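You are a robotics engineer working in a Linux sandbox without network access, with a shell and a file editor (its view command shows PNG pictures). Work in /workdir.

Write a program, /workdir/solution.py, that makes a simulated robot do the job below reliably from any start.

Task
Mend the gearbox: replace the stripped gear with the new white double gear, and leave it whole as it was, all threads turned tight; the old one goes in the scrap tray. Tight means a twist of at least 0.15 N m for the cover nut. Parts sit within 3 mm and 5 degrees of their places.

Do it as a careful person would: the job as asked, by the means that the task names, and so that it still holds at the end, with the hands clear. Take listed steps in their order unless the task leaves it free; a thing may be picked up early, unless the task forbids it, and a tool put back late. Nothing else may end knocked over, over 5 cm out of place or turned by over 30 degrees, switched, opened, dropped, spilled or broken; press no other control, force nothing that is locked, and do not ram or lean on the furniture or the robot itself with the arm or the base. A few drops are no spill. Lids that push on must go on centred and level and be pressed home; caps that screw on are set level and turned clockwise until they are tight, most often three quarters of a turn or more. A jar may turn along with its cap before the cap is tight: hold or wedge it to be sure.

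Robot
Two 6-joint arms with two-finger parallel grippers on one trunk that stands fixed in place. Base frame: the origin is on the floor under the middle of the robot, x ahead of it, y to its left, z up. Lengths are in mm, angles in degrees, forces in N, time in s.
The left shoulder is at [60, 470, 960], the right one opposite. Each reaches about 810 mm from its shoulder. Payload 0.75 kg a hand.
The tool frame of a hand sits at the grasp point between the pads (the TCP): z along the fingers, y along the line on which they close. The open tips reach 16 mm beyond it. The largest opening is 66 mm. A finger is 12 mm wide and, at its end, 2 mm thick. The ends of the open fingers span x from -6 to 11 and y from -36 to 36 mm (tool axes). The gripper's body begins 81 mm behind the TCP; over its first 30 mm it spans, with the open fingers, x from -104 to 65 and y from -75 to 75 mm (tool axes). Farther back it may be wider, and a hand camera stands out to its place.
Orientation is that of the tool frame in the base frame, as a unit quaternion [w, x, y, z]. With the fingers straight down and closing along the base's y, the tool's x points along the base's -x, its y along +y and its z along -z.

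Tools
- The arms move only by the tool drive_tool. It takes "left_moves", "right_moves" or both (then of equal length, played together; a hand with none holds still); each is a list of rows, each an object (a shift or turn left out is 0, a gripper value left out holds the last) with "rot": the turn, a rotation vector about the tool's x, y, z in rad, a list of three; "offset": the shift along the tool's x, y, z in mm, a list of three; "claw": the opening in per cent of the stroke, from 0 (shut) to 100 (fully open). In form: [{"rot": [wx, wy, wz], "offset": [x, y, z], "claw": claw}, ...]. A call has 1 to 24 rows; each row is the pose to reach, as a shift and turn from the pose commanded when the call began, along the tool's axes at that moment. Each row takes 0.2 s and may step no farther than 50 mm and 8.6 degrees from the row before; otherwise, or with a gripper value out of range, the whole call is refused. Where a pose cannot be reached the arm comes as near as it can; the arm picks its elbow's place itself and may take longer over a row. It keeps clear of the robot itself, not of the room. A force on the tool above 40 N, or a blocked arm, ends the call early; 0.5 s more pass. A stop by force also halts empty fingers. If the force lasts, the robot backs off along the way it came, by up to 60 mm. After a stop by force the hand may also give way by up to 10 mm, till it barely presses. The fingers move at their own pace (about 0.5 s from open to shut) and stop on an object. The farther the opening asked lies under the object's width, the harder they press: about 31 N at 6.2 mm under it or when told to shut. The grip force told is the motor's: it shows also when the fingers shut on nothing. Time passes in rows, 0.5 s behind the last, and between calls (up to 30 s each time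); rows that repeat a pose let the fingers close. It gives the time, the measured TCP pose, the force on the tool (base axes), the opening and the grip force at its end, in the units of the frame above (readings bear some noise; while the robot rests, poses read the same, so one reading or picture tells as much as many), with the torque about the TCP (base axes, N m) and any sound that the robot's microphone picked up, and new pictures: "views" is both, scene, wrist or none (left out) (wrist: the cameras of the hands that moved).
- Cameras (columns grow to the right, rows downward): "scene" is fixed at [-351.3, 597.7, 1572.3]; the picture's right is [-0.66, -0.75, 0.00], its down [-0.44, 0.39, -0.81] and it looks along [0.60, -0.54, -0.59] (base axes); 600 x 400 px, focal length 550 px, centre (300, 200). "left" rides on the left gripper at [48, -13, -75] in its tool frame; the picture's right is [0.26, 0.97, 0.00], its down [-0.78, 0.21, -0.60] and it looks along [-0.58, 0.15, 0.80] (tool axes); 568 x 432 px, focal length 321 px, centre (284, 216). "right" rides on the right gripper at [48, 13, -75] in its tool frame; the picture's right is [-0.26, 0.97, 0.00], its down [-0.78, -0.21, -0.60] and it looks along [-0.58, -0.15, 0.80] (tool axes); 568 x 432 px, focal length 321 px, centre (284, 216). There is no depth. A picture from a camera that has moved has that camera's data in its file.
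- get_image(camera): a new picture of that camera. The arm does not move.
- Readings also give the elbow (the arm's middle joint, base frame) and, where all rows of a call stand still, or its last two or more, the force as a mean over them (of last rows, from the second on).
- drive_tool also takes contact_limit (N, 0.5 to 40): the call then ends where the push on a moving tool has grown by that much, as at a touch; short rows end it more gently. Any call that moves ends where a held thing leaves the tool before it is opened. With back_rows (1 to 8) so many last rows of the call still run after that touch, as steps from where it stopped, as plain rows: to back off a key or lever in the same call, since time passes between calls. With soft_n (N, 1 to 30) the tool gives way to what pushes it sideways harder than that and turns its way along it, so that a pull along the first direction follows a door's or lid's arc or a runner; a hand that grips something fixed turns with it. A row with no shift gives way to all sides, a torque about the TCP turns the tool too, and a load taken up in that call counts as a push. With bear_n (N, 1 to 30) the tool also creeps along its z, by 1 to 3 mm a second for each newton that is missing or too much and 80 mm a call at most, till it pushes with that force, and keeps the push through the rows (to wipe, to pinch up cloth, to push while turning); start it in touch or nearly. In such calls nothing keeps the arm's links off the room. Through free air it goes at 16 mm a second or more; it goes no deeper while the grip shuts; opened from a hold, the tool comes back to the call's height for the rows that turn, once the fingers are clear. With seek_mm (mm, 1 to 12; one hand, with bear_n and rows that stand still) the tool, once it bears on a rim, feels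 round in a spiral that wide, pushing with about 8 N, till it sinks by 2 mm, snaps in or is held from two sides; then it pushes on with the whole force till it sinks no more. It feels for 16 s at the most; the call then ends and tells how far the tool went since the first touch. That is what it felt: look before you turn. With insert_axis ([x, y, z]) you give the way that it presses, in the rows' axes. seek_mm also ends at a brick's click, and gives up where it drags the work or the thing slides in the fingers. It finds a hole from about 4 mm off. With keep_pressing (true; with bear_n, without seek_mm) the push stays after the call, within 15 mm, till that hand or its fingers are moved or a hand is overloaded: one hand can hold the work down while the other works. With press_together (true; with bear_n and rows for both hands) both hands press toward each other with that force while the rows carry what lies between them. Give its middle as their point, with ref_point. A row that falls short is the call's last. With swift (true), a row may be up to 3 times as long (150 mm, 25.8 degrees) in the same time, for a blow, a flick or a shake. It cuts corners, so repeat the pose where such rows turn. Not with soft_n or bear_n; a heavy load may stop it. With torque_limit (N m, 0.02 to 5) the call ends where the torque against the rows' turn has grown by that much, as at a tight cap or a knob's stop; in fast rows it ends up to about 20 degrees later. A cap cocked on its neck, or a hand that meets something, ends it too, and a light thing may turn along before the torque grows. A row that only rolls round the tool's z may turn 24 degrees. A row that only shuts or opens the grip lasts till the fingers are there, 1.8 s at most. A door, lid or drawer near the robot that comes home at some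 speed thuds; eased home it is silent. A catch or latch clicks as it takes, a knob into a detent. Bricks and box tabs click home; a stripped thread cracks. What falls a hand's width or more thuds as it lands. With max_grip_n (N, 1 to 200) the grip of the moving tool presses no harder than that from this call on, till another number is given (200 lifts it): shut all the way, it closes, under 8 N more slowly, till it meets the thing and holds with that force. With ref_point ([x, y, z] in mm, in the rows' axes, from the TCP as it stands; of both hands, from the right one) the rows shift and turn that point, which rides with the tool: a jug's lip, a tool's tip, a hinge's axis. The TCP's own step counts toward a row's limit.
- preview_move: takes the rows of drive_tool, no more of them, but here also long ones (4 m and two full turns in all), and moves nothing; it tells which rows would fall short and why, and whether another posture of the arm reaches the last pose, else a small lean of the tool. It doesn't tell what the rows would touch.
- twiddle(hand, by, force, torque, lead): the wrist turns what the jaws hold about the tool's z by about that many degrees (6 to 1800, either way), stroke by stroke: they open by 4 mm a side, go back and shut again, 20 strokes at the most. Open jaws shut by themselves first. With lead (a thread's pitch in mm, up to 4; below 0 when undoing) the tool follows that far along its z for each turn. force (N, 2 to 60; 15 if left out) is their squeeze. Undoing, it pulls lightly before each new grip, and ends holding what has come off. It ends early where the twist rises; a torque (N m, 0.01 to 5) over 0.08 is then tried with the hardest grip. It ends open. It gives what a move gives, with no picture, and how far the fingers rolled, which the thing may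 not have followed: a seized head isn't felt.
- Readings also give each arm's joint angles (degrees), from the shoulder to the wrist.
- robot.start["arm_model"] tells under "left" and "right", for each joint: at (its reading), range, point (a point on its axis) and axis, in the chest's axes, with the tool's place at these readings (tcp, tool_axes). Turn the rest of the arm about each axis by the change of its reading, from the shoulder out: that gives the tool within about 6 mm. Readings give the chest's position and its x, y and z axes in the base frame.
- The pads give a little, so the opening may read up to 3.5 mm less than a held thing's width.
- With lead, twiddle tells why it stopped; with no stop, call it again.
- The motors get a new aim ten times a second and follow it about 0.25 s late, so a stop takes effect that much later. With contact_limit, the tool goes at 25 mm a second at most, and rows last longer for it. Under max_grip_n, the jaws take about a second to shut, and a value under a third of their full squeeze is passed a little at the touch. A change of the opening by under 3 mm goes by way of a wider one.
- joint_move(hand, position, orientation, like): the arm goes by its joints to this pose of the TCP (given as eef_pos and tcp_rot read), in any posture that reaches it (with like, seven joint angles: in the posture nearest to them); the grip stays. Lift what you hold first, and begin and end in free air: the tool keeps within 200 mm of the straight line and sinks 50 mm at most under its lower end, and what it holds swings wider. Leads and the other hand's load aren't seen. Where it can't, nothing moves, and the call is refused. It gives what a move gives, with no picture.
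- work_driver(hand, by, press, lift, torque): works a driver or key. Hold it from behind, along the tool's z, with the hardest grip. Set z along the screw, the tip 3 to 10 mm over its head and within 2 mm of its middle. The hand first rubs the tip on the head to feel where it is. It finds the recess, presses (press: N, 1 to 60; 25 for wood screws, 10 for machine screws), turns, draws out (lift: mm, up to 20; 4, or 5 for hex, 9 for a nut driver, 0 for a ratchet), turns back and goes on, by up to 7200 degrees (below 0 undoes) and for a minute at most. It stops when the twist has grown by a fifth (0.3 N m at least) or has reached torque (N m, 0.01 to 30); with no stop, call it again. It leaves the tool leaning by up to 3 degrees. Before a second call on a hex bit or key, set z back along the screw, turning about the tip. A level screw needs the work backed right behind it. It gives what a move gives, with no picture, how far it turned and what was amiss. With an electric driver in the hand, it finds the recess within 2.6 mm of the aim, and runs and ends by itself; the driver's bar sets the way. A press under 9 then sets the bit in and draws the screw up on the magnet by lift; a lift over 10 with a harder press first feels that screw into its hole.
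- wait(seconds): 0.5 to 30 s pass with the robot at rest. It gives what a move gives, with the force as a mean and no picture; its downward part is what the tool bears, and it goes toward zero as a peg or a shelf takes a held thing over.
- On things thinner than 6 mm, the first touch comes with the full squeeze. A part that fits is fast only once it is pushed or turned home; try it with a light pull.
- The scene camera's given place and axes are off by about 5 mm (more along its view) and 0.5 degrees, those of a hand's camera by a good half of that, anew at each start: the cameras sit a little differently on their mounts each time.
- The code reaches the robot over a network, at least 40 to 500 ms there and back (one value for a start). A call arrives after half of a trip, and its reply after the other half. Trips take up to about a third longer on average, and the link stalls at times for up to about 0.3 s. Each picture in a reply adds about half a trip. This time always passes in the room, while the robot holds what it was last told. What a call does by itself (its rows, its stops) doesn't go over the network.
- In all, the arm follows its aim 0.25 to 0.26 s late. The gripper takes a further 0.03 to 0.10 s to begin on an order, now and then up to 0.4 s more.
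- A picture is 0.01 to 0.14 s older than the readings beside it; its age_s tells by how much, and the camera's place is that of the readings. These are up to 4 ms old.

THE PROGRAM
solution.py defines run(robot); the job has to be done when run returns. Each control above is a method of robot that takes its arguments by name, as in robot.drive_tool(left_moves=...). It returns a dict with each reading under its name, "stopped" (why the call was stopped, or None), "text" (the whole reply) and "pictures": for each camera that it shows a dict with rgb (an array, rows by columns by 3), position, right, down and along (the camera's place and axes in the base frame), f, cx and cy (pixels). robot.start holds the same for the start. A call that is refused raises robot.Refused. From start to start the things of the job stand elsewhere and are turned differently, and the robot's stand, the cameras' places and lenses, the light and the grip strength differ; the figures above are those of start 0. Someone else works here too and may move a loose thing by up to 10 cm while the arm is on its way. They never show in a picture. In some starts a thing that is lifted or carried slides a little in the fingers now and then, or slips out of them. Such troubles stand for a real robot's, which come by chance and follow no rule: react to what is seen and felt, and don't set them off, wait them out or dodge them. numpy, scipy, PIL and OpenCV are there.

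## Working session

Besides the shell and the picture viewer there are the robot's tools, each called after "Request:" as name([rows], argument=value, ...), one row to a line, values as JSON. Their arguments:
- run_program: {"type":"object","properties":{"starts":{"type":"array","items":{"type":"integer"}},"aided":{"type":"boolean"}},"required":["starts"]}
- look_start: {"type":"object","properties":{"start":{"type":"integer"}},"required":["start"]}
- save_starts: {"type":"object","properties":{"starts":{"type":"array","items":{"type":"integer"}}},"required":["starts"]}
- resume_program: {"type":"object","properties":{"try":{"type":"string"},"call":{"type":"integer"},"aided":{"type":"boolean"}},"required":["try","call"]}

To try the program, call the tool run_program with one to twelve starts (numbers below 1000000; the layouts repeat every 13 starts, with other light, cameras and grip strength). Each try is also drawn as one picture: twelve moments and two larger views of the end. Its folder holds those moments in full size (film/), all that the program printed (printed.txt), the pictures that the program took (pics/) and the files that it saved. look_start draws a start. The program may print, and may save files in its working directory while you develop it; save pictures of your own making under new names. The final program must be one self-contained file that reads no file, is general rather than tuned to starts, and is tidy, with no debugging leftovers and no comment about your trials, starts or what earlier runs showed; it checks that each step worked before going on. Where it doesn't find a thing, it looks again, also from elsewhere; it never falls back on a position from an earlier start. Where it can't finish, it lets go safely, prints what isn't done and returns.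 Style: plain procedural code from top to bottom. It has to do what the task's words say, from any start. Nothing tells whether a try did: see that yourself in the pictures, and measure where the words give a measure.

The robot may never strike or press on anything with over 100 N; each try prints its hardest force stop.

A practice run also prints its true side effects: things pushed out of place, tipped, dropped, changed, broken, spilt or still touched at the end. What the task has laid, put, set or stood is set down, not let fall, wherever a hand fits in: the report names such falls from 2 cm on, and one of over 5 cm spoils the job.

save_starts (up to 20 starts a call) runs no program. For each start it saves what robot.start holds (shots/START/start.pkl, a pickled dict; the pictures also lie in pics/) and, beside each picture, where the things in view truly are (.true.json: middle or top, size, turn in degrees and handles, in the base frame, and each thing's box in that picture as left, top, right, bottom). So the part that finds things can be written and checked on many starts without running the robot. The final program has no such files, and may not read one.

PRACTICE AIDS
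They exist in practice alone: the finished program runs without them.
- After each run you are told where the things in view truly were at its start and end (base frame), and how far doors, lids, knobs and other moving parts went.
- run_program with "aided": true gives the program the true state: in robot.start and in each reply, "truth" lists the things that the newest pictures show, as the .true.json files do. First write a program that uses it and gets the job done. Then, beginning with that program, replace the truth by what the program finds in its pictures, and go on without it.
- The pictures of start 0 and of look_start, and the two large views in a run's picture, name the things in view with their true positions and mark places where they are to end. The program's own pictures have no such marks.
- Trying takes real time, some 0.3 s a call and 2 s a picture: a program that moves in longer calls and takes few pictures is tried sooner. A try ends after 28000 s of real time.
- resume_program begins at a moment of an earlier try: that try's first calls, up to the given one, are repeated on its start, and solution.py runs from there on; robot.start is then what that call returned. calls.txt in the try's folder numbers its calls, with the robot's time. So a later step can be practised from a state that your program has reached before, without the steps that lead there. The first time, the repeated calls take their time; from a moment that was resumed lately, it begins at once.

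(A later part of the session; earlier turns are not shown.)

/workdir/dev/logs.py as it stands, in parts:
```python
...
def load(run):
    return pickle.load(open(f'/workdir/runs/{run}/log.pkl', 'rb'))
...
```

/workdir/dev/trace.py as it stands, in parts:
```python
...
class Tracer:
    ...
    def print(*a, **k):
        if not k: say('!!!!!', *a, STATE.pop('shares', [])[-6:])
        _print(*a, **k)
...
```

```bash
cd /workdir/dev && cat job.py
```

```text
# ---------------------------------------------------------------- taking and setting down

NUTS = ("left nut", "right nut")
THREAD = 6.0
STROKE = 330.0
ADVANCE = 0.87
AJAR = 50


def seat(name, z=None):
    level = SEATS[name][1] + STATE["slack"].get(name, 0.0)
    return STATE["where"]["gearbox"] @ shift(SEATS[name][0], 0, level if z is None else z)


def entry(name):
    return SHAFT_TOP if name.endswith("gear") else STUD_TOP


def hover(name):
    return seat(name, entry(name) + 4.5)


def height(hand):
    return held_pose(hand)[2, 3] - STATE["where"]["gearbox"][2, 3]


def holder(name):
    return next((hand for hand in HANDS if STATE[hand]["holds"] == name), None)


def opening(name):
    return 100 if name == "cover" else AJAR


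def grip_pose(hand, name, P, tilt, flip=0):
    """The hand's pose for a part at P: on the hub of a gear, else low on its sides."""
    tips = {"nut": 4.5, "cover": 2.5}.get(kind(name), HEIGHTS[kind(name)] - 10)
    over_tips = 5.5 * np.cos(np.radians(tilt)) + 6 * np.sin(np.radians(tilt))
    yaw = heading(P) + flip if name == "cover" else bearing(hand, P)
    return tool_pose(apply(P, [0, 0, tips + over_tips]), yaw, tilt, (3, 0, 10.5))


def choose_grip(name, *places, hands=HANDS):
    """The hand, and the least tilt, with which a part can be held at all of the places."""
    options = []
    for hand in hands:
        for flip in (0, 180) if name == "cover" else (0,):
            for tilt in range(0, 49, 2):
                poses = [grip_pose(hand, name, P, tilt, flip) for P in places]
                swing = max(abs(wrap(facing(T) - bearing(hand, T))) for T in poses)
                longest = max(stretch(hand, T) for T in poses)
                if longest <= REACH and swing < 150:
                    options.append((10 * tilt + 0.1 * longest + 0.2 * swing, hand, tilt, flip))
                    break
    return min(options)[1:] if options else None


def come_down(hand, name, goal, tolerance, claw=None, back=(55, 22)):
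    """Approaches goal(), which follows what is seen of the named thing, and settles there.
    An empty hand comes along its fingers, a full one from straight above."""
    def short(by):
        T = shift(z=by) @ goal() if STATE[hand]["holds"] else goal() @ shift(z=-by)
        return raised(hand, T, T[2, 3])

    make_room_for(hand)
    for _ in range(2):
        known = goal()
        travel(hand, short(back[0]), claw)
        expect(hand, name, FAR)
        if apart(known, goal()) < 10:
            break
    lower(hand, short(back[1]))
    expect(hand, name)
    lower(hand, goal())
    relax(hand)
    for _ in range(3):
        expect(hand, name)
        known = tool(hand)
        if settle(hand, goal(), *tolerance) and np.linalg.norm(known[:3, 3] - tool(hand)[:3, 3]) < 8:
            return
    raise Failed(f"the {hand} hand does not settle at the {name}")


def shut_on(hand, name):
    why = set_claw(hand, 0)
    size = {"nut": 21, "cover": 43}.get(kind(name), 17)
    if why or abs(width(hand) - size) > 2.5 + 1.5 * (name == "cover"):
        set_claw(hand, opening(name))
        lift(hand, 30)
        raise Failed(f"the fingers missed the {name}")


def take_hold(hand, name, P):
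    shut_on(hand, name)
    grip = inv(tool(hand)) @ P
    grip[1, 3] = 0.0
    if name != "cover":
        grip = grip @ spin(facing(tool(hand)) - heading(P))
    STATE[hand].update(holds=name, grip=grip)


def let_go(hand, name):
    STATE[hand]["holds"] = None
    relax(hand)
    set_claw(hand, opening(name))
    lift(hand, 35)


def placing(hand, P, swing=0.0):
    """The hand's pose that has the held part at P. With a round part it faces away from the shoulder, plus swing."""
    T = P @ inv(STATE[hand]["grip"])
    if STATE[hand]["holds"] == "cover":
        return T
    return about(P[:3, 3], spin(bearing(hand, P) + swing - facing(T))[:3, :3]) @ T


def touch_down(hand, P):
    """Lowers the held part from above P until it meets something, and tells whether it then stands at P."""
    goal = shift(z=-3 - 8 / stiffness(hand)) @ placing(hand, P)
    for _ in range(2):
        touched = follow(hand, [aim_for(hand, goal)], pace=5, contact_limit=8)
        if held_pose(hand)[2, 3] - P[2, 3] < 6 or not touched:
            break
    return held_pose(hand)[2, 3] - P[2, 3] < 6


def park(hand, next_hand=None):
    name = STATE[hand]["holds"]
    make_room_for(hand)
    P = parking_place(hand, next_hand or hand)
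    travel(hand, shift(z=35) @ placing(hand, P))
    look(hand)
    if not touch_down(hand, P):
        STATE["blocked"].append((name, P))
        lift(hand, 30)
        raise Failed(f"something lies under the {name}")
    STATE["where"][name] = upright(held_pose(hand), TABLE)
    let_go(hand, name)
    if not sight(hand, name):
        search(hand, name)


def pick_up(name, hand, tilt, flip):
    come_down(hand, name, lambda: grip_pose(hand, name, STATE["where"][name], tilt, flip), (2.0, 2.2), opening(name))
    if name == "cover":
        follow(hand, [eased(hand, -3)], pace=8)
        relax(hand)
    take_hold(hand, name, STATE["where"][name])
    del STATE["where"][name]
    lift(hand, 30)
    look(hand)


def fetch(name, target):
    """Gets a part into a hand that can take it to target(), setting it down nearer on the way if need be."""
    for _ in range(4):
        hand = holder(name)
        if hand and stretch(hand, placing(hand, target())) < REACH + 8:
            return hand
        nearest = min(HANDS, key=lambda h: stretch(h, grip_pose(h, name, target(), 0)))
        if hand:
            park(hand, nearest)
        if kind(name) == "nut":
            bring_within_reach()
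        grip = choose_grip(name, STATE["where"][name], target())
        if not grip or grip[1] > (0 if kind(name) == "nut" else 48):
            grip = choose_grip(name, STATE["where"][name], hands=[nearest]) or choose_grip(name, STATE["where"][name])
        if not grip:
            break
        pick_up(name, *grip)
    raise Failed(f"the {name} lies out of reach")


def parking_place(hand, next_hand):
    """A clear place on the table for the held part, not far off and well within reach of the next hand."""
    name, here = STATE[hand]["holds"], tool(hand)
    room = clearance(bare_wood(), name)
    outline = np.vstack([footprint(name), grid((0,), (-45, 45) if name == "cover" else (-22, 22))])
    to_box, offset, places = inv(STATE["where"]["gearbox"]), heading(held_pose(hand)) - facing(here), []
    for x, y in grid(np.arange(290, 640, 10), np.arange(-560, 561, 10)):
        place = shift(x, y, TABLE)
        u, v, _ = apply(to_box, place[:3, 3])
        from_box = np.hypot(max(0, abs(u) - STUD_X), v)
        if from_box < 85 or room_at(room, place, grid((0,), (0,))) < 18 or distance(hand, place) < 260:
            continue
        merit = 0.4 * min(from_box, 120) - 0.12 * apart(place, here) - 0.25 * max(0, distance(next_hand, place) - 470)
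        for swing in (-60, -30, 0, 30, 60) if name == "cover" else (0,):
            P = place @ spin(bearing(hand, place) + swing + offset)
            gap = room_at(room, P, outline)
            if gap >= 8:
                places.append((merit + min(gap, 40) - 0.03 * abs(swing), P))
    for _, P in sorted(places, key=lambda item: -item[0]):
        if stretch(hand, placing(hand, P)) < REACH - 15:
            return P
    raise Failed(f"there is no room on the table for the {name}")


# ---------------------------------------------------------------- sliding the gearbox

def stud_stretch(hand, box, name):
    return stretch(hand, grip_pose(hand, name, box @ shift(SEATS[name][0], 0, STUD_TOP + 4.5), 0))


def studs_stretch(box):
    return max(min(stud_stretch(hand, box, name) for hand in HANDS) for name in NUTS)


def nearer_place():
    """The closest clear place for the gearbox at which an upright hand reaches each stud."""
    box = STATE["where"]["gearbox"]
    table = np.zeros((len(MAP_X), len(MAP_Y)), np.uint8)
    wood = cv2.morphologyEx(bare_wood(), cv2.MORPH_OPEN, np.ones((7, 7), np.uint8))
    cv2.fillConvexPoly(table, cv2.convexHull(cv2.findNonZero(wood)), 1)
    room = clearance(table, "gearbox")
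    shifts = [(x, y, a) for x in range(-120, 21, 5) for y in range(-80, 81, 5) for a in range(-18, 19, 6)]
    for x, y, a in sorted(shifts, key=lambda s: np.hypot(s[0], s[1]) + 0.8 * abs(s[2])):
        P = shift(x, y) @ box @ spin(a)
        if room_at(room, P, footprint("gearbox")) > 12 and studs_stretch(P) < REACH - 10:
            return P
    raise Failed("there is no room to draw the gearbox nearer")


def slide_gearbox(destination):
    """Takes the gearbox by its cover and slides it over the table to destination()."""
    grip = choose_grip("cover", seat("cover"), destination() @ shift(z=SEATS["cover"][1]))
    if not grip:
        raise Failed("the gearbox is out of reach")
    hand, tilt, flip = grip
    come_down(hand, "gearbox", lambda: grip_pose(hand, "cover", seat("cover"), tilt, flip), (3, 2.2), 100)
    before, goal = STATE["where"]["gearbox"], destination()
    shut_on(hand, "cover")
    start = tool(hand)
    for _ in range(2):
        rest = goal @ inv(before) @ start @ inv(tool(hand))
        follow(hand, [upright(rest, 0) @ STATE[hand]["aim"]], pace=5, turn_pace=2)
    STATE["where"]["gearbox"] = upright(tool(hand) @ inv(start) @ before, before[2, 3])
    press(hand, 3)
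    let_go(hand, "cover")
    sight(hand, "gearbox", FAR)
    STATE["slid"] = STATE["slid"] @ inv(before) @ STATE["where"]["gearbox"]


def bring_within_reach():
    if studs_stretch(STATE["where"]["gearbox"]) > REACH:
        slide_gearbox(nearer_place)


def slide_back():
    slid = STATE["slid"]
    if apart(slid, shift()) > 35 or abs(heading(slid)) > 22:
        slide_gearbox(lambda: STATE["where"]["gearbox"] @ inv(slid))


# ---------------------------------------------------------------- the cover nuts

def round_nut(hand, name, yaw):
    """The pose that has the pads round a nut on its stud, and their tips clear of the cover."""
    T = tool_pose(seat(name, COVER_TOP + 6.5 + 0.6 * STATE["slack"][name])[:3, 3], yaw, 0, (1.2, 0, 16))
    if stretch(hand, T) > REACH + 10:
        raise Failed(f"the {name} is too far away")
    return T


def go_to_nut(name):
    bring_within_reach()
    hand = min(HANDS, key=lambda h: stud_stretch(h, STATE["where"]["gearbox"], name))
    way = bearing(hand, seat(name))
    yaw = way + wrap(heading(seat(name)) - way, 180)
    come_down(hand, "gearbox", lambda: round_nut(hand, name, yaw), (3, 2.2), AJAR)
    return hand


def new_grip(hand, name, at_roll):
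    """Opens, rolls back, centres the fingers on the nut as it is then seen and shuts them again."""
    send(hand, [(STILL, AJAR)] + rolling(at_roll - roll(hand), AJAR))
    known = seat(name)
    T, share = fit_thing(look(hand), name, known, (2.5, 0.8, 0.15, 0))
    if share > 0.55:
        STATE["where"]["gearbox"] = shift(*(T - known)[:2, 3]) @ STATE["where"]["gearbox"]
    if share <= 0.55 or not settle(hand, round_nut(hand, name, facing(tool(hand))), 1.1, 2.5):
        leave_nut(hand)
        raise Failed(f"the fingers are not round the {name}")
    shut_on(hand, name)


def leave_nut(hand):
    relax(hand)
    send(hand, [(STILL, AJAR)] + rolling(-roll(hand), AJAR))
    lift(hand, 35)


def unscrew(hand, name):
    for _ in range(int(np.ceil((THREAD - STATE["slack"][name]) / ADVANCE)) + 1):
        new_grip(hand, name, STROKE / 2)
        if not STATE["slack"][name]:
            press(hand, 10)
            send(hand, rolling(-40, pace=6))
            relax(hand)
        send(hand, rolling(-STROKE / 2 - roll(hand)))
        STATE["slack"][name] = min(THREAD, STATE["slack"][name] + ADVANCE)
    new_grip(hand, name, 0)


def tighten(name):
    hand = go_to_nut(name)
    for _ in range(12):
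        new_grip(hand, name, -STROKE / 2)
        why = send(hand, rolling(STROKE, pace=23.9 if STATE["slack"][name] > 2 else 13.8), torque_limit=0.1)
        STATE["slack"][name] = max(0.0, STATE["slack"][name] - ADVANCE * (roll(hand) / STROKE + 0.5))
        if why and pull_tight(hand, name):
            STATE["slack"][name] = 0.0
            leave_nut(hand)
            sight(hand, "gearbox", FAR)
            return
    raise Failed(f"the {name} does not come tight")


def pull_tight(hand, name):
    """Turns a nut on slowly, pressing down so that the gearbox stays put. Tells whether it came tight."""
    new_grip(hand, name, min(roll(hand), 100))
    press(hand, 12)
    return send(hand, rolling(45, pace=3), torque_limit=0.25)


# ---------------------------------------------------------------- taking off and putting on

def take_off(name, onward=None):
    """Lifts a part off the gearbox, in a grip that also suits the place where it goes next."""
    if kind(name) == "nut":
        hand = go_to_nut(name)
        unscrew(hand, name)
    else:
        grip = choose_grip(name, seat(name), *([] if onward is None else [onward])) or choose_grip(name, seat(name))
        if not grip:
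            raise Failed(f"the {name} is out of reach")
        hand, tilt, flip = grip
        come_down(hand, "gearbox", lambda: grip_pose(hand, name, seat(name), tilt, flip), (1.8, 2.2), opening(name))
    take_hold(hand, name, seat(name))
    start = tool(hand)
    STATE["fitted"].remove(name)
    lift(hand, entry(name) - height(hand) + 12)
    view = look(hand)
    box, share = fit_thing(view, "gearbox", STATE["where"]["gearbox"], LOOSE)
    if share > 0.55 and (inv(box) @ held_pose(hand))[2, 3] < entry(name):
        follow(hand, [aim_for(hand, start)], pace=5)
        STATE["fitted"].add(name)
        if kind(name) == "nut":
            STATE["slack"][name] = THREAD - 2 * ADVANCE
        let_go(hand, name)
        raise Failed(f"the {name} has not come free")
    sight(hand, "gearbox", view=view)
    return hand


def press_on(hand, turns=(), rest=2, **options):
    """Bears down on the held part while turning it about its own axis by each of the angles in turn."""
    aim = STATE[hand]["aim"]
    axis = held_pose(hand)[:3, 3] - tool(hand)[:3, 3] + aim[:3, 3]
    aims = [about(axis, spin(angle)[:3, :3]) @ aim for angle in turns] or [aim]
    follow(hand, aims, rest=rest, bear_n=5, insert_axis=(-aim[2, :3]).tolist(), **options)


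def best_swing(hand, name):
    """The held part hides least of the gearbox where the camera looks across it."""
    across = wrap(heading(seat(name)) + 90 - bearing(hand, seat(name)), 180)
    for swing in np.linspace(np.clip(across, -60, 60), 0, 7):
        if stretch(hand, placing(hand, hover(name), swing)) < REACH + 2:
            break
    return swing


def put_on(name):
    hand = fetch(name, lambda: hover(name))
    home, swing = SEATS[name][1] + THREAD * (kind(name) == "nut"), best_swing(hand, name)
    come_down(hand, "gearbox", lambda: placing(hand, hover(name), swing), (0.8, 2.5, 0.4 if name == "cover" else 10),
              back=(42, 18))
    follow(hand, [eased(hand, 0)])
    press_on(hand, rest=int((entry(name) - home) / 3) + 5)
    for tries_left in range(4, -1, -1):
        sight(hand, "gearbox")
        if height(hand) < home + 2.2 and apart(held_pose(hand), seat(name)) < (2.2 if kind(name) == "nut" else 6):
            break
        if not tries_left or apart(held_pose(hand), seat(name)) > 6:
            lift(hand, entry(name) - height(hand) + 25)
            search(hand, "gearbox")
            raise Failed(f"the {name} did not go on")
        if height(hand) > entry(name) - 3:
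            press_on(hand, seek_mm=4)
        elif name == "cover":
            press_on(hand, (1.5, -1.5, 0), turn_pace=0.5)
        else:
            press_on(hand, (12, -12, 0), turn_pace=3)
    if kind(name) == "nut":
        STATE["slack"][name] = THREAD
    STATE["fitted"].add(name)
    let_go(hand, name)
    sight(hand, "gearbox")


def remove(name):
    hand = take_off(name) if name in STATE["fitted"] else holder(name)
    if hand:
        park(hand)


def scrap(name):
    def floor():
        return upright(STATE["where"]["tray"], TABLE + 4)

    if name in STATE["fitted"]:
        take_off(name, floor())
    hand = fetch(name, floor)
    make_room_for(hand)
    search(hand, "tray")
    hand = fetch(name, floor)
    travel(hand, shift(z=40) @ placing(hand, floor()))
    look(hand)
    if not touch_down(hand, floor()):
        lift(hand, 30)
        raise Failed(f"the {name} does not stand in the tray")
    STATE["where"][name] = upright(held_pose(hand), TABLE + 4)
    let_go(hand, name)
    search(hand, "tray")
    if not sight(hand, name, FAR):
        search(hand, name)
    if apart(STATE["where"][name], floor()) > 32:
        raise Failed(f"the {name} is not in the tray")


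def refit(name):
    if name not in STATE["fitted"]:
        put_on(name)
    if kind(name) == "nut":
        tighten(name)


def attempt(action, *arguments):
    """Does a step, beginning it anew from how things then are whenever something goes wrong."""
    for tries_left in range(4, -1, -1):
        try:
            return action(*arguments)
        except Failed as trouble:
            if not tries_left:
                raise
            print("Once more:", trouble)


def run(robot):
    STATE.update(robot=robot, reply=robot.start, where={}, views=[], blocked=[], slid=shift(),
                 slack=dict.fromkeys(NUTS, 0.0), fitted={*NUTS, "cover", "blue gear", "stripped gear"})
    set_up_arms(robot.start)
    steps = [(remove, name) for name in (*NUTS, "cover", "blue gear")] + [(scrap, "stripped gear")]
    steps += [(refit, name) for name in ("white gear", "blue gear", "cover", *NUTS[::-1])] + [(slide_back,)]
    try:
        survey()
        while steps:
            attempt(*steps[0])
            steps.pop(0)
        for hand in HANDS:
            retire(hand)
    except Failed as trouble:
        print("Stopped:", trouble)
```

```bash
cd /workdir/dev && cat trace.py ex10.py mk.sh tr.sh logs.py lab.py draw.py crp.py mock.py; ls ../runs/015_start20 ../runs/015_start20/pics | head -40
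```

```text
# ---- dev tracing
import pickle, copy, re
np.set_printoptions(precision=1, suppress=True, linewidth=220)
LOG = []
SHOWN = ('gearbox frame', 'cover nut', 'gearbox cover', 'blue gear', 'stripped gear', 'white double gear', 'scrap tray', 'pinion')
def say(*a):
    with open('trace.txt', 'a') as f: print(*a, file=f)
def snapshot(): return copy.deepcopy({k: v for k, v in STATE.items() if k not in ('robot', 'last_fit', 'reply', 'views', 'map')})
class Tracer:
    def __init__(s, robot): s.r = robot; s.start = robot.start; s.Refused = robot.Refused; s.n = 0; s.truth = robot.start.get('truth')
    def __getattr__(s, name):
        def call(**kw):
            r = getattr(s.r, name)(**kw); s.n += 1
            if r.get('truth'): s.truth = r['truth']
            LOG.append((s.n, name, kw, r, snapshot(), STATE.get('reply') if name == 'get_image' else None))
            return r
        return call
def dump():
    with open('log.pkl', 'wb') as f: pickle.dump((STATE['robot'].start, LOG), f)
_send = send
def send(hand, rows, **options):
    why = _send(hand, rows, **options); r = STATE['reply']; T = read_pose(r, hand); e = unstep(T @ inv(STATE[hand]['aim']))
    extra = [l for l in r['text'].split('\n') if not l.startswith(('time_s', 'left_', 'right_', 'chest', 'pictures', 'stopped')) and 'joints allow' not in l]
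    import sys
    fr = sys._getframe(1); names = []
    while fr and len(names) < 3:
        if fr.f_code.co_name not in ('follow', 'descend'): names.append(fr.f_code.co_name)
        fr = fr.f_back
    say('%3d t=%.0f %s %s' % (STATE['robot'].n, r['time_s'], hand[0], '<'.join(names[:2])), tool(hand)[:3, 3], 'off', T[:3, 3] - STATE[hand]['aim'][:3, 3], 'F', r[hand + '_wrist_force'], r[hand + '_torque'][2], 'w', r[hand + '_width'], r[hand + '_grasp_force'], 'roll', roll(hand), (why or '').replace('; the commanded pose is now the measured one', ''), extra or '')
    return why
def things(name): return [t for t in STATE['robot'].truth or [] if t['name'] == name and 'centre' in t]
def seen(*names):
    say('      truth', '; '.join('%s %d %d %d y%d t%d' % (t['name'][-5:], *t['centre'], t['yaw'], t['tilt']) for t in STATE['robot'].truth or [] if t['name'] in (names or SHOWN) and 'centre' in t))
TN = {'gearbox': 'gearbox frame', 'white gear': 'white double gear', 'cover': 'gearbox cover', 'tray': 'scrap tray', 'left nut': 'cover nut', 'right nut': 'cover nut'}
def near_truth(name, P, tag):
    ts = sorted(things(TN.get(name, name)), key=lambda t: np.hypot(*(np.array(t['centre'][:2]) - P[:2, 3])))
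    return ' '.join('%s(%d %d %d y%d t%d)' % (tag, *t['centre'], t['yaw'], t['tilt']) for t in ts[:1])
def _wrap_sight():
    global record, fit_thing, run, attempt, print, calibrate, new_grip, settle
    _record, _fit, _run, _attempt, _print, _calibrate, _settle = record, fit_thing, run, attempt, print, calibrate, settle
    def fit_thing(view, name, T, spread):
        r = _fit(view, name, T, spread); STATE.setdefault('shares', []).append('%s %.2f' % (name[:2], r[1]))
        import sys
        if sys._getframe(1).f_code.co_name in ('new_grip', 'calibrate', 'take_off', 'seated'):
            d = inv(T) @ r[0]
            say('    #%d' % STATE['robot'].n, sys._getframe(1).f_code.co_name, name, 'd', d[:3, 3], 'tilt', np.degrees(np.cross([0, 0, 1], r[0][:3, 2]))[:2], 'in tool', (inv(view['tool']) @ r[0])[:3, 3], 'slack %.1f' % STATE['slack'].get(name, 0), STATE.pop('shares', [])[-2:], near_truth(name, T, 'T'), near_truth('gearbox', T, 'B') if name != 'gearbox' else '')
        return r
    def record(name, T, view):
        _record(name, T, view); P = STATE['where'][name]; held = ''
        for hand in HANDS:
            n = STATE[hand]['holds']
            if n:
                H = held_pose(hand); held = 'grip %s' % STATE[hand]['grip'][:3, 3]
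                if name == 'gearbox':
                    rel = inv(seat(n, SEATS[n][1])) @ H; held += ' rel %s tilt %s' % (rel[:3, 3], np.degrees(np.cross([0, 0, 1], rel[:3, 2]))[:2]) + (' yaw %.1f' % heading(rel) if n == 'cover' else '')
                held += ' ' + near_truth(n, H, 'H')
        say('    #%d' % STATE['robot'].n, name, P[:3, 3], '%.1f' % heading(P), STATE.pop('shares', [])[-2:], near_truth(name, P, 'T'), held)
    def calibrate(hand):
        _calibrate(hand); say('  calibrated', hand, np.degrees(STATE[hand]['lean']), STATE[hand]['offset'])
    def settle(hand, goal, *a):
        before = goal[:3, 3] - tool(hand)[:3, 3]; n = STATE['robot'].n; r = _settle(hand, goal, *a)
        if STATE['robot'].n > n: say('      settled', r, before, '->', goal[:3, 3] - tool(hand)[:3, 3], 'slant %.1f swing %.1f' % (np.degrees(np.linalg.norm(np.cross(goal[:3, 2], tool(hand)[:3, 2]))), wrap(facing(goal) - facing(tool(hand)))))
        return r
    def attempt(action, *a):
        say('=====', action.__name__, *a); r = _attempt(action, *a); seen(); return r
    def print(*a, **k):
        if not k: say('!!!!!', *a, STATE.pop('shares', [])[-6:])
        _print(*a, **k)
    def run(robot):
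        try: _run(Tracer(robot))
        finally: dump()
_wrap_sight()

_full = run
def probe(hand, tag, angle, count):
    for k in range(count):
        why = send(hand, rolling(angle) + [(np.r_[0, 0, 0, 0, 0, np.radians(angle)], None)] * 2); r = STATE['reply']
        STATE['robot'].get_image(camera=hand)
        P = tool(hand); nut = sorted(things('cover nut'), key=lambda t: np.hypot(*(np.array(t['centre'][:2]) - P[:2, 3])))[0]; box = things('gearbox frame')
        say('PROBE', tag, k, 'roll %.1f cmd %.1f' % (roll(hand), wrap(facing(P) - facing(STATE[hand]['aim']))), 'tq', r[hand + '_torque'][2], 'Fz', r[hand + '_wrist_force'][2], 'nut', nut['yaw'], nut['centre'][2], 'box', box and box[0]['yaw'], 'w', width(hand), [v for k, v in r.items() if 'sound' in k or 'heard' in k])
def run(robot):
    box = [t for t in robot.start['truth'] if t['name'] == 'gearbox frame'][0]['centre']
    if min(np.hypot(box[0] - x, box[1] - y) for x, y in ((338, 27), (411, 13))) > 6:
        return _full(robot)
    robot = Tracer(robot)
    STATE.update(robot=robot, reply=robot.start, where={}, views=[], blocked=[], slid=shift(),
                 slack=dict.fromkeys(NUTS, 0.0), fitted={*NUTS, "cover", "blue gear", "stripped gear"})
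    try:
        set_up_arms(robot.start); survey()
        for name in NUTS:
            hand = go_to_nut(name); new_grip(hand, name, 0); press(hand, 12)
            probe(hand, 'undo', -3, 10); probe(hand, 'do', 3, 22)
            relax(hand); new_grip(hand, name, 0); send(hand, rolling(-40, pace=6)); new_grip(hand, name, -60)
            say('FAST', send(hand, rolling(200, pace=13.8), torque_limit=0.1)); probe(hand, 'after', 0.01, 1)
            say('PULL', pull_tight(hand, name)); probe(hand, 'after', 0.01, 1)
            new_grip(hand, name, 0); press(hand, 28); probe(hand, 'hard', 4, 14)
            leave_nut(hand); sight(hand, 'gearbox', FAR)
            P = upright(shift(-95 if name == 'left nut' else 95) @ seat(name), TABLE) if False else None
    finally: dump()
#!/bin/sh
cd /workdir; cat dev/core.py dev/models.py dev/find.py dev/motion.py dev/see.py dev/job.py "$@" > solution.py; python -m py_compile solution.py && echo built; python -m pyflakes solution.py 2>/dev/null
#!/bin/sh
# tr.sh run from to : compact trace
sed -n "$2,$3p" /workdir/runs/$1/trace.txt | sed -e 's/  */ /g' -e 's/\[ /[/g' -e 's/ \]/]/g' -e "s/ (the readings are from after the stop)//" -e "s/the commanded pose is now the measured one//" -e "s/'//g" | sed -e "s/,* *\[*stops so far[^]]*\]//" | cut -c1-${4:-230}
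import pickle, glob, sys
def load(run):
    return pickle.load(open(f'/workdir/runs/{run}/log.pkl', 'rb'))
def shots(run):
    start, log = load(run)
    return {n: e for e in log for n in [e[0]] if e[1] == 'get_image'}
class Replay:
    def __init__(s, r): s.r = r; s.n = 0
    def get_image(s, camera): return s.r
def view_of(e):
    """restores STATE as it was at that picture and returns (hand, view)"""
    n, name, kw, r, st, last = e
    import copy
    STATE.update(copy.deepcopy(st)); STATE['reply'] = last; STATE['robot'] = Replay(r)
    h = kw['camera']
    return h, (look(h) if h != 'scene' else make_view(r['pictures'][h]))
def truth_of(e, name): return [t for t in e[3]['truth'] if t['name'] == name and 'centre' in t]
import sys; sys.path.insert(0,'/workdir/dev')
for f in ('core','models','find','motion','see','job','draw','logs'): exec(open(f'/workdir/dev/{f}.py').read())
np.set_printoptions(precision=1, suppress=True, linewidth=200)
def crop(im, view, P, sc, r=(150,120)):
    c=(project(view,P)*sc).astype(int); im=np.pad(im,((600,600),(600,600),(0,0)))
    c=np.clip(c,0,1500)+600; return im[c[1]-r[1]:c[1]+r[1],c[0]-r[0]:c[0]+r[0]]
def tilt_of(T): return np.degrees(np.cross([0,0,1],T[:3,2]))[:2]
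def overlay(view, T, sc=2, model=None, w=None):
    im=(255*(view['rgb']/255)**.8).astype(np.uint8).copy(); im[view['free']==0]=im[view['free']==0]//2+np.array([0,0,50],np.uint8)
    im=cv2.resize(im,None,fx=sc,fy=sc,interpolation=cv2.INTER_CUBIC)
    if model is None: model,w=STATE['last_fit'][:2]
    if w is None: w=np.ones(len(model))
    for q,k in zip((project(view,apply(T,model[:,:3]))+.5)*sc,w):
        cv2.circle(im,tuple(int(a) for a in q),1,(0,255,0) if k>.4 else (255,0,0),-1)
    return im
def sheet(ims,cols,path):
    h=max(i.shape[0] for i in ims); w=max(i.shape[1] for i in ims)
    M=np.zeros((h*((len(ims)+cols-1)//cols),w*cols,3),np.uint8)
    for k,i in enumerate(ims): M[k//cols*h:k//cols*h+i.shape[0],k%cols*w:k%cols*w+i.shape[1]]=i
    cv2.imwrite(path,M[...,::-1])
import sys; sys.path.insert(0,'/workdir/dev')
from logs import shots
from PIL import Image, ImageDraw
# crp.py cols scale run:n:x0,y0,x1,y1 ...  -> /tmp/a.png
cols, sc = int(sys.argv[1]), float(sys.argv[2]); ims=[]; C={}
for a in sys.argv[3:]:
    p=a.split(':'); run=p[0]; S=C.setdefault(run,None) or shots(run); C[run]=S
    for n in p[1].split(','):
        e=S[int(n)]; im=Image.fromarray(e[3]['pictures'][e[2]['camera']]['rgb'])
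        b=list(map(int,p[2].split(','))) if len(p)>2 else [0,0,im.width,im.height]
        im=im.crop(b); im=im.point(lambda v:255*(v/255)**.8).resize((int(im.width*sc),int(im.height*sc)),Image.BICUBIC)
        ImageDraw.Draw(im).text((3,3),run[4:]+' '+n,fill=(255,255,0)); ims.append(im)
w=max(i.width for i in ims);h=max(i.height for i in ims)
M=Image.new('RGB',(w*cols,h*((len(ims)+cols-1)//cols)))
for k,i in enumerate(ims): M.paste(i,(k%cols*w,k//cols*h))
M.save('/tmp/a.png')
"""kinematic stand-in: exercises the control flow of solution code without pictures"""
import sys, json, traceback
exec(open('/workdir/dev/lab.py').read())
rng=np.random.default_rng(0)
class Refused(Exception): pass
class Fake:
    Refused=Refused
    def __init__(s,seed,trouble=0,box=None):
        s.start=pickle.load(open(f'/workdir/shots/{seed}/start.pkl','rb')); tr={}
        for k in range(seed%13,33,13):
            for c in ('scene','left','right'):
                tr.update({x['name']:x for x in json.load(open(f'/workdir/shots/{k}/pics/000_{c}.true.json'))['things'] if 'centre' in x})
        P=lambda n,z:shift(*tr[n]['centre'][:2],z)@spin(tr[n]['yaw'])
        s.W={'gearbox':P('gearbox frame',PLATE),'white gear':P('white double gear',TABLE),'tray':P('scrap tray',TABLE)}
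        s.box0=s.W['gearbox'].copy()
        s.on={'left nut','right nut','cover','blue gear','stripped gear'}; s.up={'left nut':0,'right nut':0}
        s.T={h:read_pose(s.start,h) for h in HANDS}; s.C={h:s.T[h].copy() for h in HANDS}; s.w={h:66. for h in HANDS}; s.held={h:None for h in HANDS}
        s.roll={h:s.start[h+'_joint angles'][6]*(1 if h=='right' else -1) for h in HANDS}; s.t=0; s.tq=0; s.trouble=trouble; s.n=0; s.pics=0; s.events=[]; s.tilts={}
    def pose(s,n):
        for h in HANDS:
            if s.held[h] and s.held[h][0]==n and n not in s.on: return s.T[h]@s.held[h][1]
        if n in s.on: return s.W['gearbox']@shift(SEATS[n][0],0,SEATS[n][1]+s.up.get(n,0))
        return s.W[n]
    def reply(s,stopped=None,text=''):
        if stopped or text: s.C[s.h]=s.T[s.h].copy()
        r={'stopped':stopped,'text':text,'time_s':s.t}
        for h in HANDS:
            x,y,z,w=Rotation.from_matrix(s.T[h][:3,:3]).as_quat()
            r.update({h+'_eef_pos':s.T[h][:3,3].tolist(),h+'_tcp_rot':[w,x,y,z],h+'_width':s.w[h],h+'_joint angles':[0]*6+[s.roll[h]*(1 if h=='right' else -1)],h+'_torque':[0,0,s.tq],h+'_wrist_force':[0,0,0],h+'_grasp_force':0})
        return r
    def get_image(s,camera):
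        s.pics+=1; p=dict(s.start['pictures'][camera])
        if camera!='scene':
            C=s.T[camera]@STATE[camera]['told mount']; p.update(position=C[:3,3],right=C[:3,0],down=C[:3,1],along=C[:3,2],rgb=np.zeros((432,568,3)))
        return {'pictures':{camera:p}}
    def floor(s,n,P):
        B=s.W['gearbox']
        if n in SEATS and apart(P,B@shift(SEATS[n][0]))<4: return PLATE+SEATS[n][1]+(6 if 'nut' in n else 0),True
        return (TABLE+4 if apart(P,s.W['tray'])<25 else TABLE),False
    def drive_tool(s,**kw):
        h='left' if 'left_moves' in kw else 'right'; rows=kw[h+'_moves']; A=s.C[h].copy(); s.h=h; prev=np.zeros(6); s.t+=.7+.2*len(rows); s.n+=1
        assert 1<=len(rows)<=24,len(rows)
        if s.trouble and rng.random()<s.trouble and A[2,3]>870:
            n=rng.choice([k for k in s.W if k=='gearbox' or (k not in s.on and not any(x and x[0]==k for x in s.held.values()) and k!='stripped gear')]); d=rng.normal(size=2); d*=rng.uniform(30,100)/np.hypot(*d)
            if s.W[n][0,3]+d[0]>300: s.W[n]=shift(*d)@s.W[n]; s.events.append('moved '+n); s.box0=s.W[n].copy() if n=='gearbox' else s.box0
        for r in rows:
            x=np.r_[r['offset'],r['rot']]; d=unstep(inv(step(prev))@step(x)); only=np.abs(d[:5]).max()<1e-6; prev=x
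            assert np.linalg.norm(d[:3])<=50 and np.degrees(np.linalg.norm(d[3:]))<=(24 if only else 8.6),d
            C=A@step(x); old=s.T[h]
            r0=distance(h,C); pl=.05*r0; dz=np.clip(old[2,3]-C[2,3],7-pl,7); T=about(STATE[h]['shoulder'],turn(apply(spin(bearing(h,C)),[0,1,0])*-dz/r0))@C
            if 'bear_n' in kw: T=old
            if stretch(h,C)>604: return s.reply(None,'out of reach')
            if stretch(h,T)>604: return s.reply(None,'out of reach')
            wr=lambda T:frame(apply(T,[0,0,-200]))
            s.roll[h]+=wrap(bearing(h,wr(T))-facing(T)-bearing(h,wr(old))+facing(old)); assert abs(s.roll[h])<175,s.roll
            s.T[h]=T; s.C[h]=C
            if 'claw' in r:
                if r['claw']==0 and not s.held[h]:
                    s.w[h]=0
                    for n in list(s.on)+[k for k in s.W if k in SEATS and k not in s.on]:
                        P=s.pose(n); c=apply(inv(P),apply(T,[2,0,10.5]))
                        if (abs(c[0])<60 and abs(c[1])<9 if n=='cover' else np.hypot(*c[:2])<7) and 0<HEIGHTS[kind(n)]+2-c[2]<16 and not(n!='cover' and 'gear' in n and 'cover' in s.on and n in s.on):
                            s.held[h]=(n,inv(T)@P); s.w[h]={'nut':20,'cover':43}.get(kind(n),17); s.tilts[n]=(h[0],int(round(np.degrees(np.arccos(min(1,-T[2,2]))))))
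                elif r['claw']>0:
                    if s.held[h] and s.held[h][0] not in s.on:
                        n=s.held[h][0]; P=s.pose(n); z,seated=s.floor(n,P); assert P[2,3]-z<8,('let fall',n,P[2,3]-z)
                        if seated: s.on.add(n); s.W.pop(n,None)
                        else: s.W[n]=upright(P,z)
                    s.held[h]=None; s.w[h]=r['claw']*.66; s.tq=0
            if s.held[h]:
                n,G=s.held[h]
                if n in s.on and 'nut' in n and only:
                    s.up[n]=min(6,s.up[n]-np.degrees(d[5])/360*.95); s.tq=0
                    if s.up[n]<0:
                        s.tq=s.up[n]*360*.008
                        if -s.tq>kw.get('torque_limit',9): return s.reply('torque')
                elif n in s.on and n=='cover' and apart(T@G,s.pose(n))>.5 and (T@G)[2,3]<s.pose(n)[2,3]+15 and len(s.on)>0 and STATE[h]['holds'] is None: s.W['gearbox']=upright(T@G,PLATE)
                elif n in s.on and (T@G)[2,3]>s.pose(n)[2,3]+(8 if 'nut' in n else 14):
                    assert s.up.get(n,6)>5.99; s.on.remove(n)
                elif n not in s.on:
                    z,seated=s.floor(n,T@G); gap=(T@G)[2,3]-z
                    if gap<0 or 'bear_n' in kw: s.T[h]=shift(z=-gap)@T
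                    if gap<0 and 'contact_limit' in kw: return s.reply('touch')
                    if s.trouble and gap>60 and rng.random()<s.trouble/6 and apart(T,s.W['gearbox'])>110:
                        s.W[n]=upright(T@G,TABLE); s.held[h]=None; s.w[h]=0; s.events.append('dropped '+n); return s.reply('left the tool')
        if 'bear_n' in kw: s.C[h]=shift(z=s.T[h][2,3]-7-5/stiffness(h)-s.C[h][2,3])@s.C[h]
        return s.reply('sank' if 'seek_mm' in kw else None)
def visible(view,P):
    q=project(view,P[:3,3]); return 0<q[0]<view['free'].shape[1] and 0<q[1]<view['free'].shape[0]
def fit_thing(view,name,T,spread):
    P=F.pose(name); ok=apart(P,T)<3*spread[0]+3
    if ok and kind(name) not in('gearbox','cover','tray'): P=P@spin(heading(T)-heading(P))
    return (P,.8) if ok else (T,.2)
def locate(view,name,centre,within,least=.6,tilt=0):
    P=F.pose(name); return (1.5,P) if visible(view,P) and np.abs(P[:2,3]-centre[:2]).max()<within else None
_bw=bare_wood
def bare_wood():
    b=np.zeros((len(MAP_X),len(MAP_Y)),np.uint8); b[(MAP_X>250)&(MAP_X<F.box0[0,3]+70)]=1; return b
_print=print
if __name__=='__main__':
    trouble=float(sys.argv[1]); 
    for seed in range(int(sys.argv[2]),int(sys.argv[3])):
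        rng=np.random.default_rng(seed); STATE.clear(); F=Fake(seed%33,trouble); msgs=[]
        print=lambda *a:msgs.append(' '.join(map(str,a)))
        try: run(F)
        except Exception: msgs.append(traceback.format_exc()[-330:])
        good=F.on=={'left nut','right nut','cover','blue gear','white gear'} and max(F.up.values())<-.08 and apart(F.W['stripped gear'],F.W['tray'])<20
        _print(seed,'OK' if good else 'BAD','t=%d calls=%d pics=%d'%(F.t,F.n,F.pics),'box moved %.0f %.0f'%(apart(F.box0,F.W['gearbox']),wrap(heading(F.box0)-heading(F.W['gearbox']))),' '.join('%s:%s%d'%(k[:5],*v) for k,v in F.tilts.items() if v[1]),F.events,msgs)
../runs/015_start20:
calls.txt
film
film.png
log.pkl
pics
printed.txt
solution.py
trace.txt

../runs/015_start20/pics:
000_left.json
000_left.png
000_right.json
000_right.png
000_scene.json
000_scene.png
002_left.json
002_left.png
004_left.json
004_left.png
008_right.json
008_right.png
010_right.json
010_right.png
013_scene.json
013_scene.png
016_right.json
016_right.png
018_right.json
018_right.png
022_left.json
022_left.png
025_left.json
025_left.png
027_left.json
027_left.png
030_left.json
030_left.png
032_left.json
```

```bash
cd /workdir && grep -n "=====\|!!!!!" runs/015_start20/trace.txt | cut -c1-200; echo; grep -n "=====\|!!!!!" runs/015_start22/trace.txt | cut -c1-200
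```

```text
30:===== remove left nut
130:===== remove right nut
199:===== remove cover
222:===== remove blue gear
241:===== scrap stripped gear
250:!!!!! Once more: the stripped gear slipped out of the hand []
255:!!!!! Once more: the stripped gear was not where it had been []
261:!!!!! Once more: the stripped gear was not where it had been []
266:!!!!! Once more: the stripped gear was not where it had been []
271:!!!!! Stopped: the stripped gear was not where it had been []

21:===== remove left nut
116:===== remove right nut
202:===== remove cover
222:===== remove blue gear
241:===== scrap stripped gear
258:!!!!! Once more: the tray is nowhere to be seen ['st 0.81', 'tr 0.51', 'st 0.75', 'tr 0.51', 'st 0.77', 'tr 0.52']
264:!!!!! Once more: the tray is nowhere to be seen ['st 0.80', 'tr 0.51', 'st 0.72', 'tr 0.50', 'st 0.78', 'tr 0.51']
270:!!!!! Once more: the tray is nowhere to be seen ['st 0.79', 'tr 0.50', 'st 0.75', 'tr 0.49', 'st 0.78', 'tr 0.50']
276:!!!!! Once more: the tray is nowhere to be seen ['st 0.80', 'tr 0.50', 'st 0.76', 'tr 0.50', 'st 0.77', 'tr 0.50']
282:!!!!! Stopped: the tray is nowhere to be seen ['st 0.81', 'tr 0.50', 'st 0.76', 'tr 0.50', 'st 0.78', 'tr 0.50']
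```

```bash
cd /workdir && dev/tr.sh 015_start20 238 262 260; echo; dev/tr.sh 015_start22 241 258 200
```

```text
222 t=394 r lift<let_go [483.9 -448.9 787.] off [-6.9 -0.5 -11.9] F [-1.6, 0.0, -3.9] 0.02 w 32.8 0.1 roll 1.7 
 #223 blue gear [479.6 -448.5 720.4] -0.3 [bl 0.86, bl 0.87] T(477 -447 732 y-149 t0) 
 truth frame 435 -169 769 y-114 t0; inion 454 -129 772 y-115 t0; gear 325 -222 737 y-180 t0; gear 477 -447 732 y-149 t0; cover 335 -372 724 y-134 t0; r nut 340 -132 727 y15 t0; r nut 310 -311 727 y-4 t0; gear 439 -164 783 y-115 t0
===== scrap stripped gear
224 t=399 r travel<come_down [438.7 -163.6 863.4] off [1.8 -1.4 6.] F [1.6, 1.3, 3.0] -0.01 w 32.8 0.0 roll 2.1 
 #225 gearbox [436.2 -168.5 764.7] -111.2 [ge 0.91] T(435 -169 769 y-114 t0) 
226 t=401 r lower<come_down [440. -160.7 827.4] off [1.1 -1. 5.2] F [0.5, 1.8, 2.4] 0.04 w 32.8 0.0 roll 1.6 
 #227 gearbox [436.5 -168.5 764.6] -111.2 [ge 0.86] T(435 -169 769 y-114 t0) 
228 t=403 r lower<come_down [441.7 -161.3 806.] off [1.8 -1.2 5.] F [1.7, 1.5, 2.6] 0.01 w 32.8 0.1 roll 1.0 
229 t=404 r relax<come_down [441.3 -161.8 805.8] off [-1.3 -3.9 -6.3] F [-0.2, 0.3, -0.6] 0.03 w 32.8 0.1 roll 1.3 
 #230 gearbox [436.4 -168.6 764.6] -111.2 [ge 0.86] T(435 -169 769 y-114 t0) 
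231 t=406 r set_claw<shut_on [441. -161.3 805.8] off [-1.6 -3.4 -6.3] F [3.7, 3.9, 3.7] -0.03 w 16.7 33.2 roll 1.3 
!!!!! Once more: the stripped gear slipped out of the hand []
233 t=410 r travel<come_down [442. -157.1 818.3] off [0.9 1.3 7.3] F [2.1, 1.0, 2.7] -0.02 w 33.0 0.2 roll 1.5 
235 t=413 r lift<expect [440.7 -157.8 846.7] off [-5.7 -3.7 -19.2] F [-1.3, -0.8, -4.1] 0.02 w 33.0 0.2 roll 1.4 
236 t=415 r travel<search [418.4 -180.5 928.5] off [-0.2 -0.6 -0.2] F [3.1, 2.2, 1.0] 0.0 w 66.0 0.1 roll 1.2 
 #238 stripped gear [393.3 -166.2 724.] 2.1 [st 0.48, st 0.29] T(439 -164 783 y-115 t0) 
!!!!! Once more: the stripped gear was not where it had been []
239 t=420 r travel<retire [269.1 -398.4 1003.7] off [-1.1 0.6 3.7] F [1.8, 1.0, 2.6] -0.02 w 66.0 0.0 roll 20.1 
240 t=426 l travel<come_down [376. -126.7 809.8] off [4.9 -1.8 9.6] F [0.3, -1.0, 1.9] -0.02 w 33.0 0.2 roll 1.1 
242 t=429 l lift<expect [376.3 -128.3 838.9] off [1.8 3.1 -25.3] F [0.3, 0.3, -4.1] 0.03 w 33.0 0.0 roll 0.1 
243 t=431 l travel<search [337.1 -62.4 900.4] off [2.4 -0.5 1.7] F [1.3, -4.5, 1.0] 0.01 w 66.0 0.0 roll 0.8 
 #245 stripped gear [393.3 -166.2 724.] 2.0 [st 0.48, st 0.52] T(439 -164 783 y-115 t0) 
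!!!!! Once more: the stripped gear was not where it had been []
246 t=435 l travel<come_down [374.3 -130. 813.3] off [4.4 -4.1 10.2] F [0.8, -0.9, 2.9] 0.03 w 33.0 0.0 roll 2.0 

===== scrap stripped gear
218 t=327 l travel<come_down [361.7 137.1 862.1] off [3.3 0.6 8.9] F [1.5, -0.9, 1.5] 0.05 w 33.1 0.0 roll -1.1 
 #219 gearbox [359.9 131.4 764.6] -77.1 [ge 0.90] T(371 117 769 y-77 t0) 
220 t=328 l lower<come_down [361. 134. 827.9] off [3.8 -0.3 8.6] F [2.0, -2.2, 2.2] 0.01 w 33.1 0.1 roll -1.7 
 #221 gearbox [359.6 131.3 764.7] -77.2 [ge 0.85] T(371 117 769 y-77 t0) 
222 t=330 l lower<come_down [359.6 134.3 806.1] off [3.1 -1. 8.4] F [1.5, -0.9, 2.4] 0.0 w 33.1 0.0 roll -2.0 
223 t=330 l relax<come_down [359.6 134.4 805.4] off [0.8 1.7 -2.5] F [3.8, -3.6, -0.5] 0.03 w 33.1 0.1 roll -2.0 
 #224 gearbox [359.4 131.3 764.5] -77.3 [ge 0.85] T(371 117 769 y-77 t0) 
225 t=332 l set_claw<shut_on [360.3 135.1 805.4] off [1.5 2.4 -2.5] F [5.4, -3.4, 0.3] 0.01 w 17.1 33.0 roll -2.0 
226 t=334 l lift<take_off [359.2 135.6 855.7] off [-2. 5.6 -17.3] F [0.3, 1.0, -4.9] -0.02 w 17.1 33.0 roll -1.8 
 #227 take_off gearbox d [0.4 0.5 0.6] tilt [-0.2 -0.2] in tool [-4.9 -2.5 91.] slack 0.0 [st 0.77, ge 0.99] T(371 117 769 y-77 t0) 
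 #227 gearbox [360. 131.1 764.9] -76.9 [ge 0.98] T(371 117 769 y-77 t0) grip [2.2 -0. 40.1] rel [-0.7 -0.6 50.1] tilt [0.2 0.2] H(369 124 834 y-76 t0)
228 t=337 l travel<search [541.4 303.7 928.4] off [1.2 -2.4 7.9] F [2.4, -0.9, 3.2] 0.0 w 17.1 32.9 roll 13.2 
231 t=340 l travel<search [499.2 293.4 923.6] off [2.1 0.1 -0.5] F [5.5, -1.9, 1.5] -0.02 w 17.1 33.1 roll 14.0 
234 t=342 l travel<search [590.5 322.1 925.7] off [1.6 -2.3 7.5] F [1.5, -0.5, 2.7] -0.04 w 17.1 33.2 roll 13.4 
237 t=345 l travel<search [527.4 442. 923.4] off [0.9 -2.9 -1.1] F [6.0, -0.2, 2.2] 0.04 w 17.1 33.3 roll 13.4 
240 t=349 l travel<search [542.3 185. 926.8] off [2.2 -0.2 8.1] F [1.2, -1.5, 2.5] 0.01 w 17.1 32.9 roll 13.3 
!!!!! Once more: the tray is nowhere to be seen [st 0.81, tr 0.51, st 0.75, tr 0.51, st 0.77, tr 0.52]
```

```bash
cd /workdir && python - <<'E'
import sys; sys.path.insert(0,'dev')
from logs import *
import numpy as np
np.set_printoptions(precision=1,suppress=True)
s,L=load('015_start20')
for e in L:
    if e[0] in (231,232):
        print(e[0],e[1],[(np.round(r['offset'],1).tolist(),np.round(r['rot'],3).tolist()) for r in e[2]['right_moves']]); print(e[3]['text'])
        print([t for t in e[3].get('truth',[]) if 'strip' in t['name']])
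E
python dev/crp.py 3 0.8 015_start20:230,234,237 015_start22:229,230,232
```

```text
231 drive_tool [([0.0, 0.0, 0.0], [0.0, 0.0, 0.0])]
time_s: 405.8
left_eef_pos: [272.2, 391.8, 987.2]
left_tcp_rot: [-0.017, 0.001, 1.0, -0.011]
left_wrist_force: [-0.5, -0.6, 0.3]
left_mean force: [-0.21, 0.02, -0.11]
left_torque: [0.02, 0.0, 0.0]
left_width: 66.0
left_grasp_force: 0.1
left_joint angles: [18.6, -22.5, 0.0, 126.6, 1.8, 77.3, 18.1]
left_elbow: [3.9, 489.0, 1260.2]
right_eef_pos: [439.0, -158.9, 805.2]
right_tcp_rot: [0.011, -0.334, 0.943, -0.005]
right_wrist_force: [3.7, 3.9, 3.7]
right_mean force: [2.76, 2.37, 2.27]
right_torque: [-0.19, 0.28, -0.03]
right_width: 16.7
right_grasp_force: 33.2
right_joint angles: [39.8, 37.8, 0.0, 83.5, -1.2, 57.8, 1.3]
right_elbow: [237.0, -321.9, 1160.9]
right joints allow a turn about the tool's z of: [170.0, -170.0]
chest position: [-0.1, -0.1, 959.8]
chest axes: [[1.0, 0.0, 0.0001], [0.0, 1.0, 0.0], [-0.0001, 0.0, 1.0]]
[{'name': 'stripped gear', 'centre': [439.0, -164.0, 783.0], 'size': [55.0, 52.0, 35.0], 'yaw': -115.0, 'tilt': 0, 'foot_top_z': [766.0, 801.0]}]
232 drive_tool [([-2.1, -0.0, -6.6], [-0.0, -0.013, 0.0]), ([-4.2, -0.0, -13.2], [-0.0, -0.027, 0.0]), ([-4.5, -0.1, -22.1], [-0.0, -0.027, 0.0]), ([-4.8, -0.1, -31.0], [-0.0, -0.027, 0.0]), ([-5.0, -0.2, -39.8], [-0.0, -0.027, 0.0]), ([-5.3, -0.2, -48.7], [-0.0, -0.027, 0.0]), ([-5.6, -0.3, -57.6], [-0.0, -0.027, 0.0]), ([-5.9, -0.3, -66.5], [-0.0, -0.027, 0.0])]
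time_s: 408.6
left_eef_pos: [272.2, 391.8, 987.2]
left_tcp_rot: [-0.017, 0.001, 1.0, -0.011]
left_wrist_force: [-0.7, 0.1, -0.4]
left_torque: [-0.02, 0.0, 0.01]
left_width: 66.0
left_grasp_force: 0.1
left_joint angles: [18.6, -22.5, 0.0, 126.6, 1.8, 77.3, 18.1]
left_elbow: [3.9, 489.0, 1260.2]
right_eef_pos: [440.6, -157.6, 859.4]
right_tcp_rot: [0.016, -0.333, 0.943, -0.004]
right_wrist_force: [1.5, 1.4, 1.6]
right_torque: [-0.12, 0.16, -0.01]
right_width: 0.0
right_grasp_force: 25.8
right_joint angles: [39.8, 32.8, 0.0, 80.9, -1.1, 64.8, 1.3]
right_elbow: [224.0, -334.3, 1180.1]
right joints allow a turn about the tool's z of: [170.0, -170.0]
chest position: [-0.0, -0.1, 959.8]
chest axes: [[1.0, 0.0, 0.0], [0.0, 1.0, 0.0], [0.0, 0.0, 1.0]]
stopped in row 8 (right hand): the held thing left the tool; the commanded pose is now the measured one
[{'name': 'stripped gear', 'centre': [439.0, -164.0, 783.0], 'size': [55.0, 52.0, 35.0], 'yaw': -115.0, 'tilt': 0, 'foot_top_z': [766.0, 801.0]}]
```

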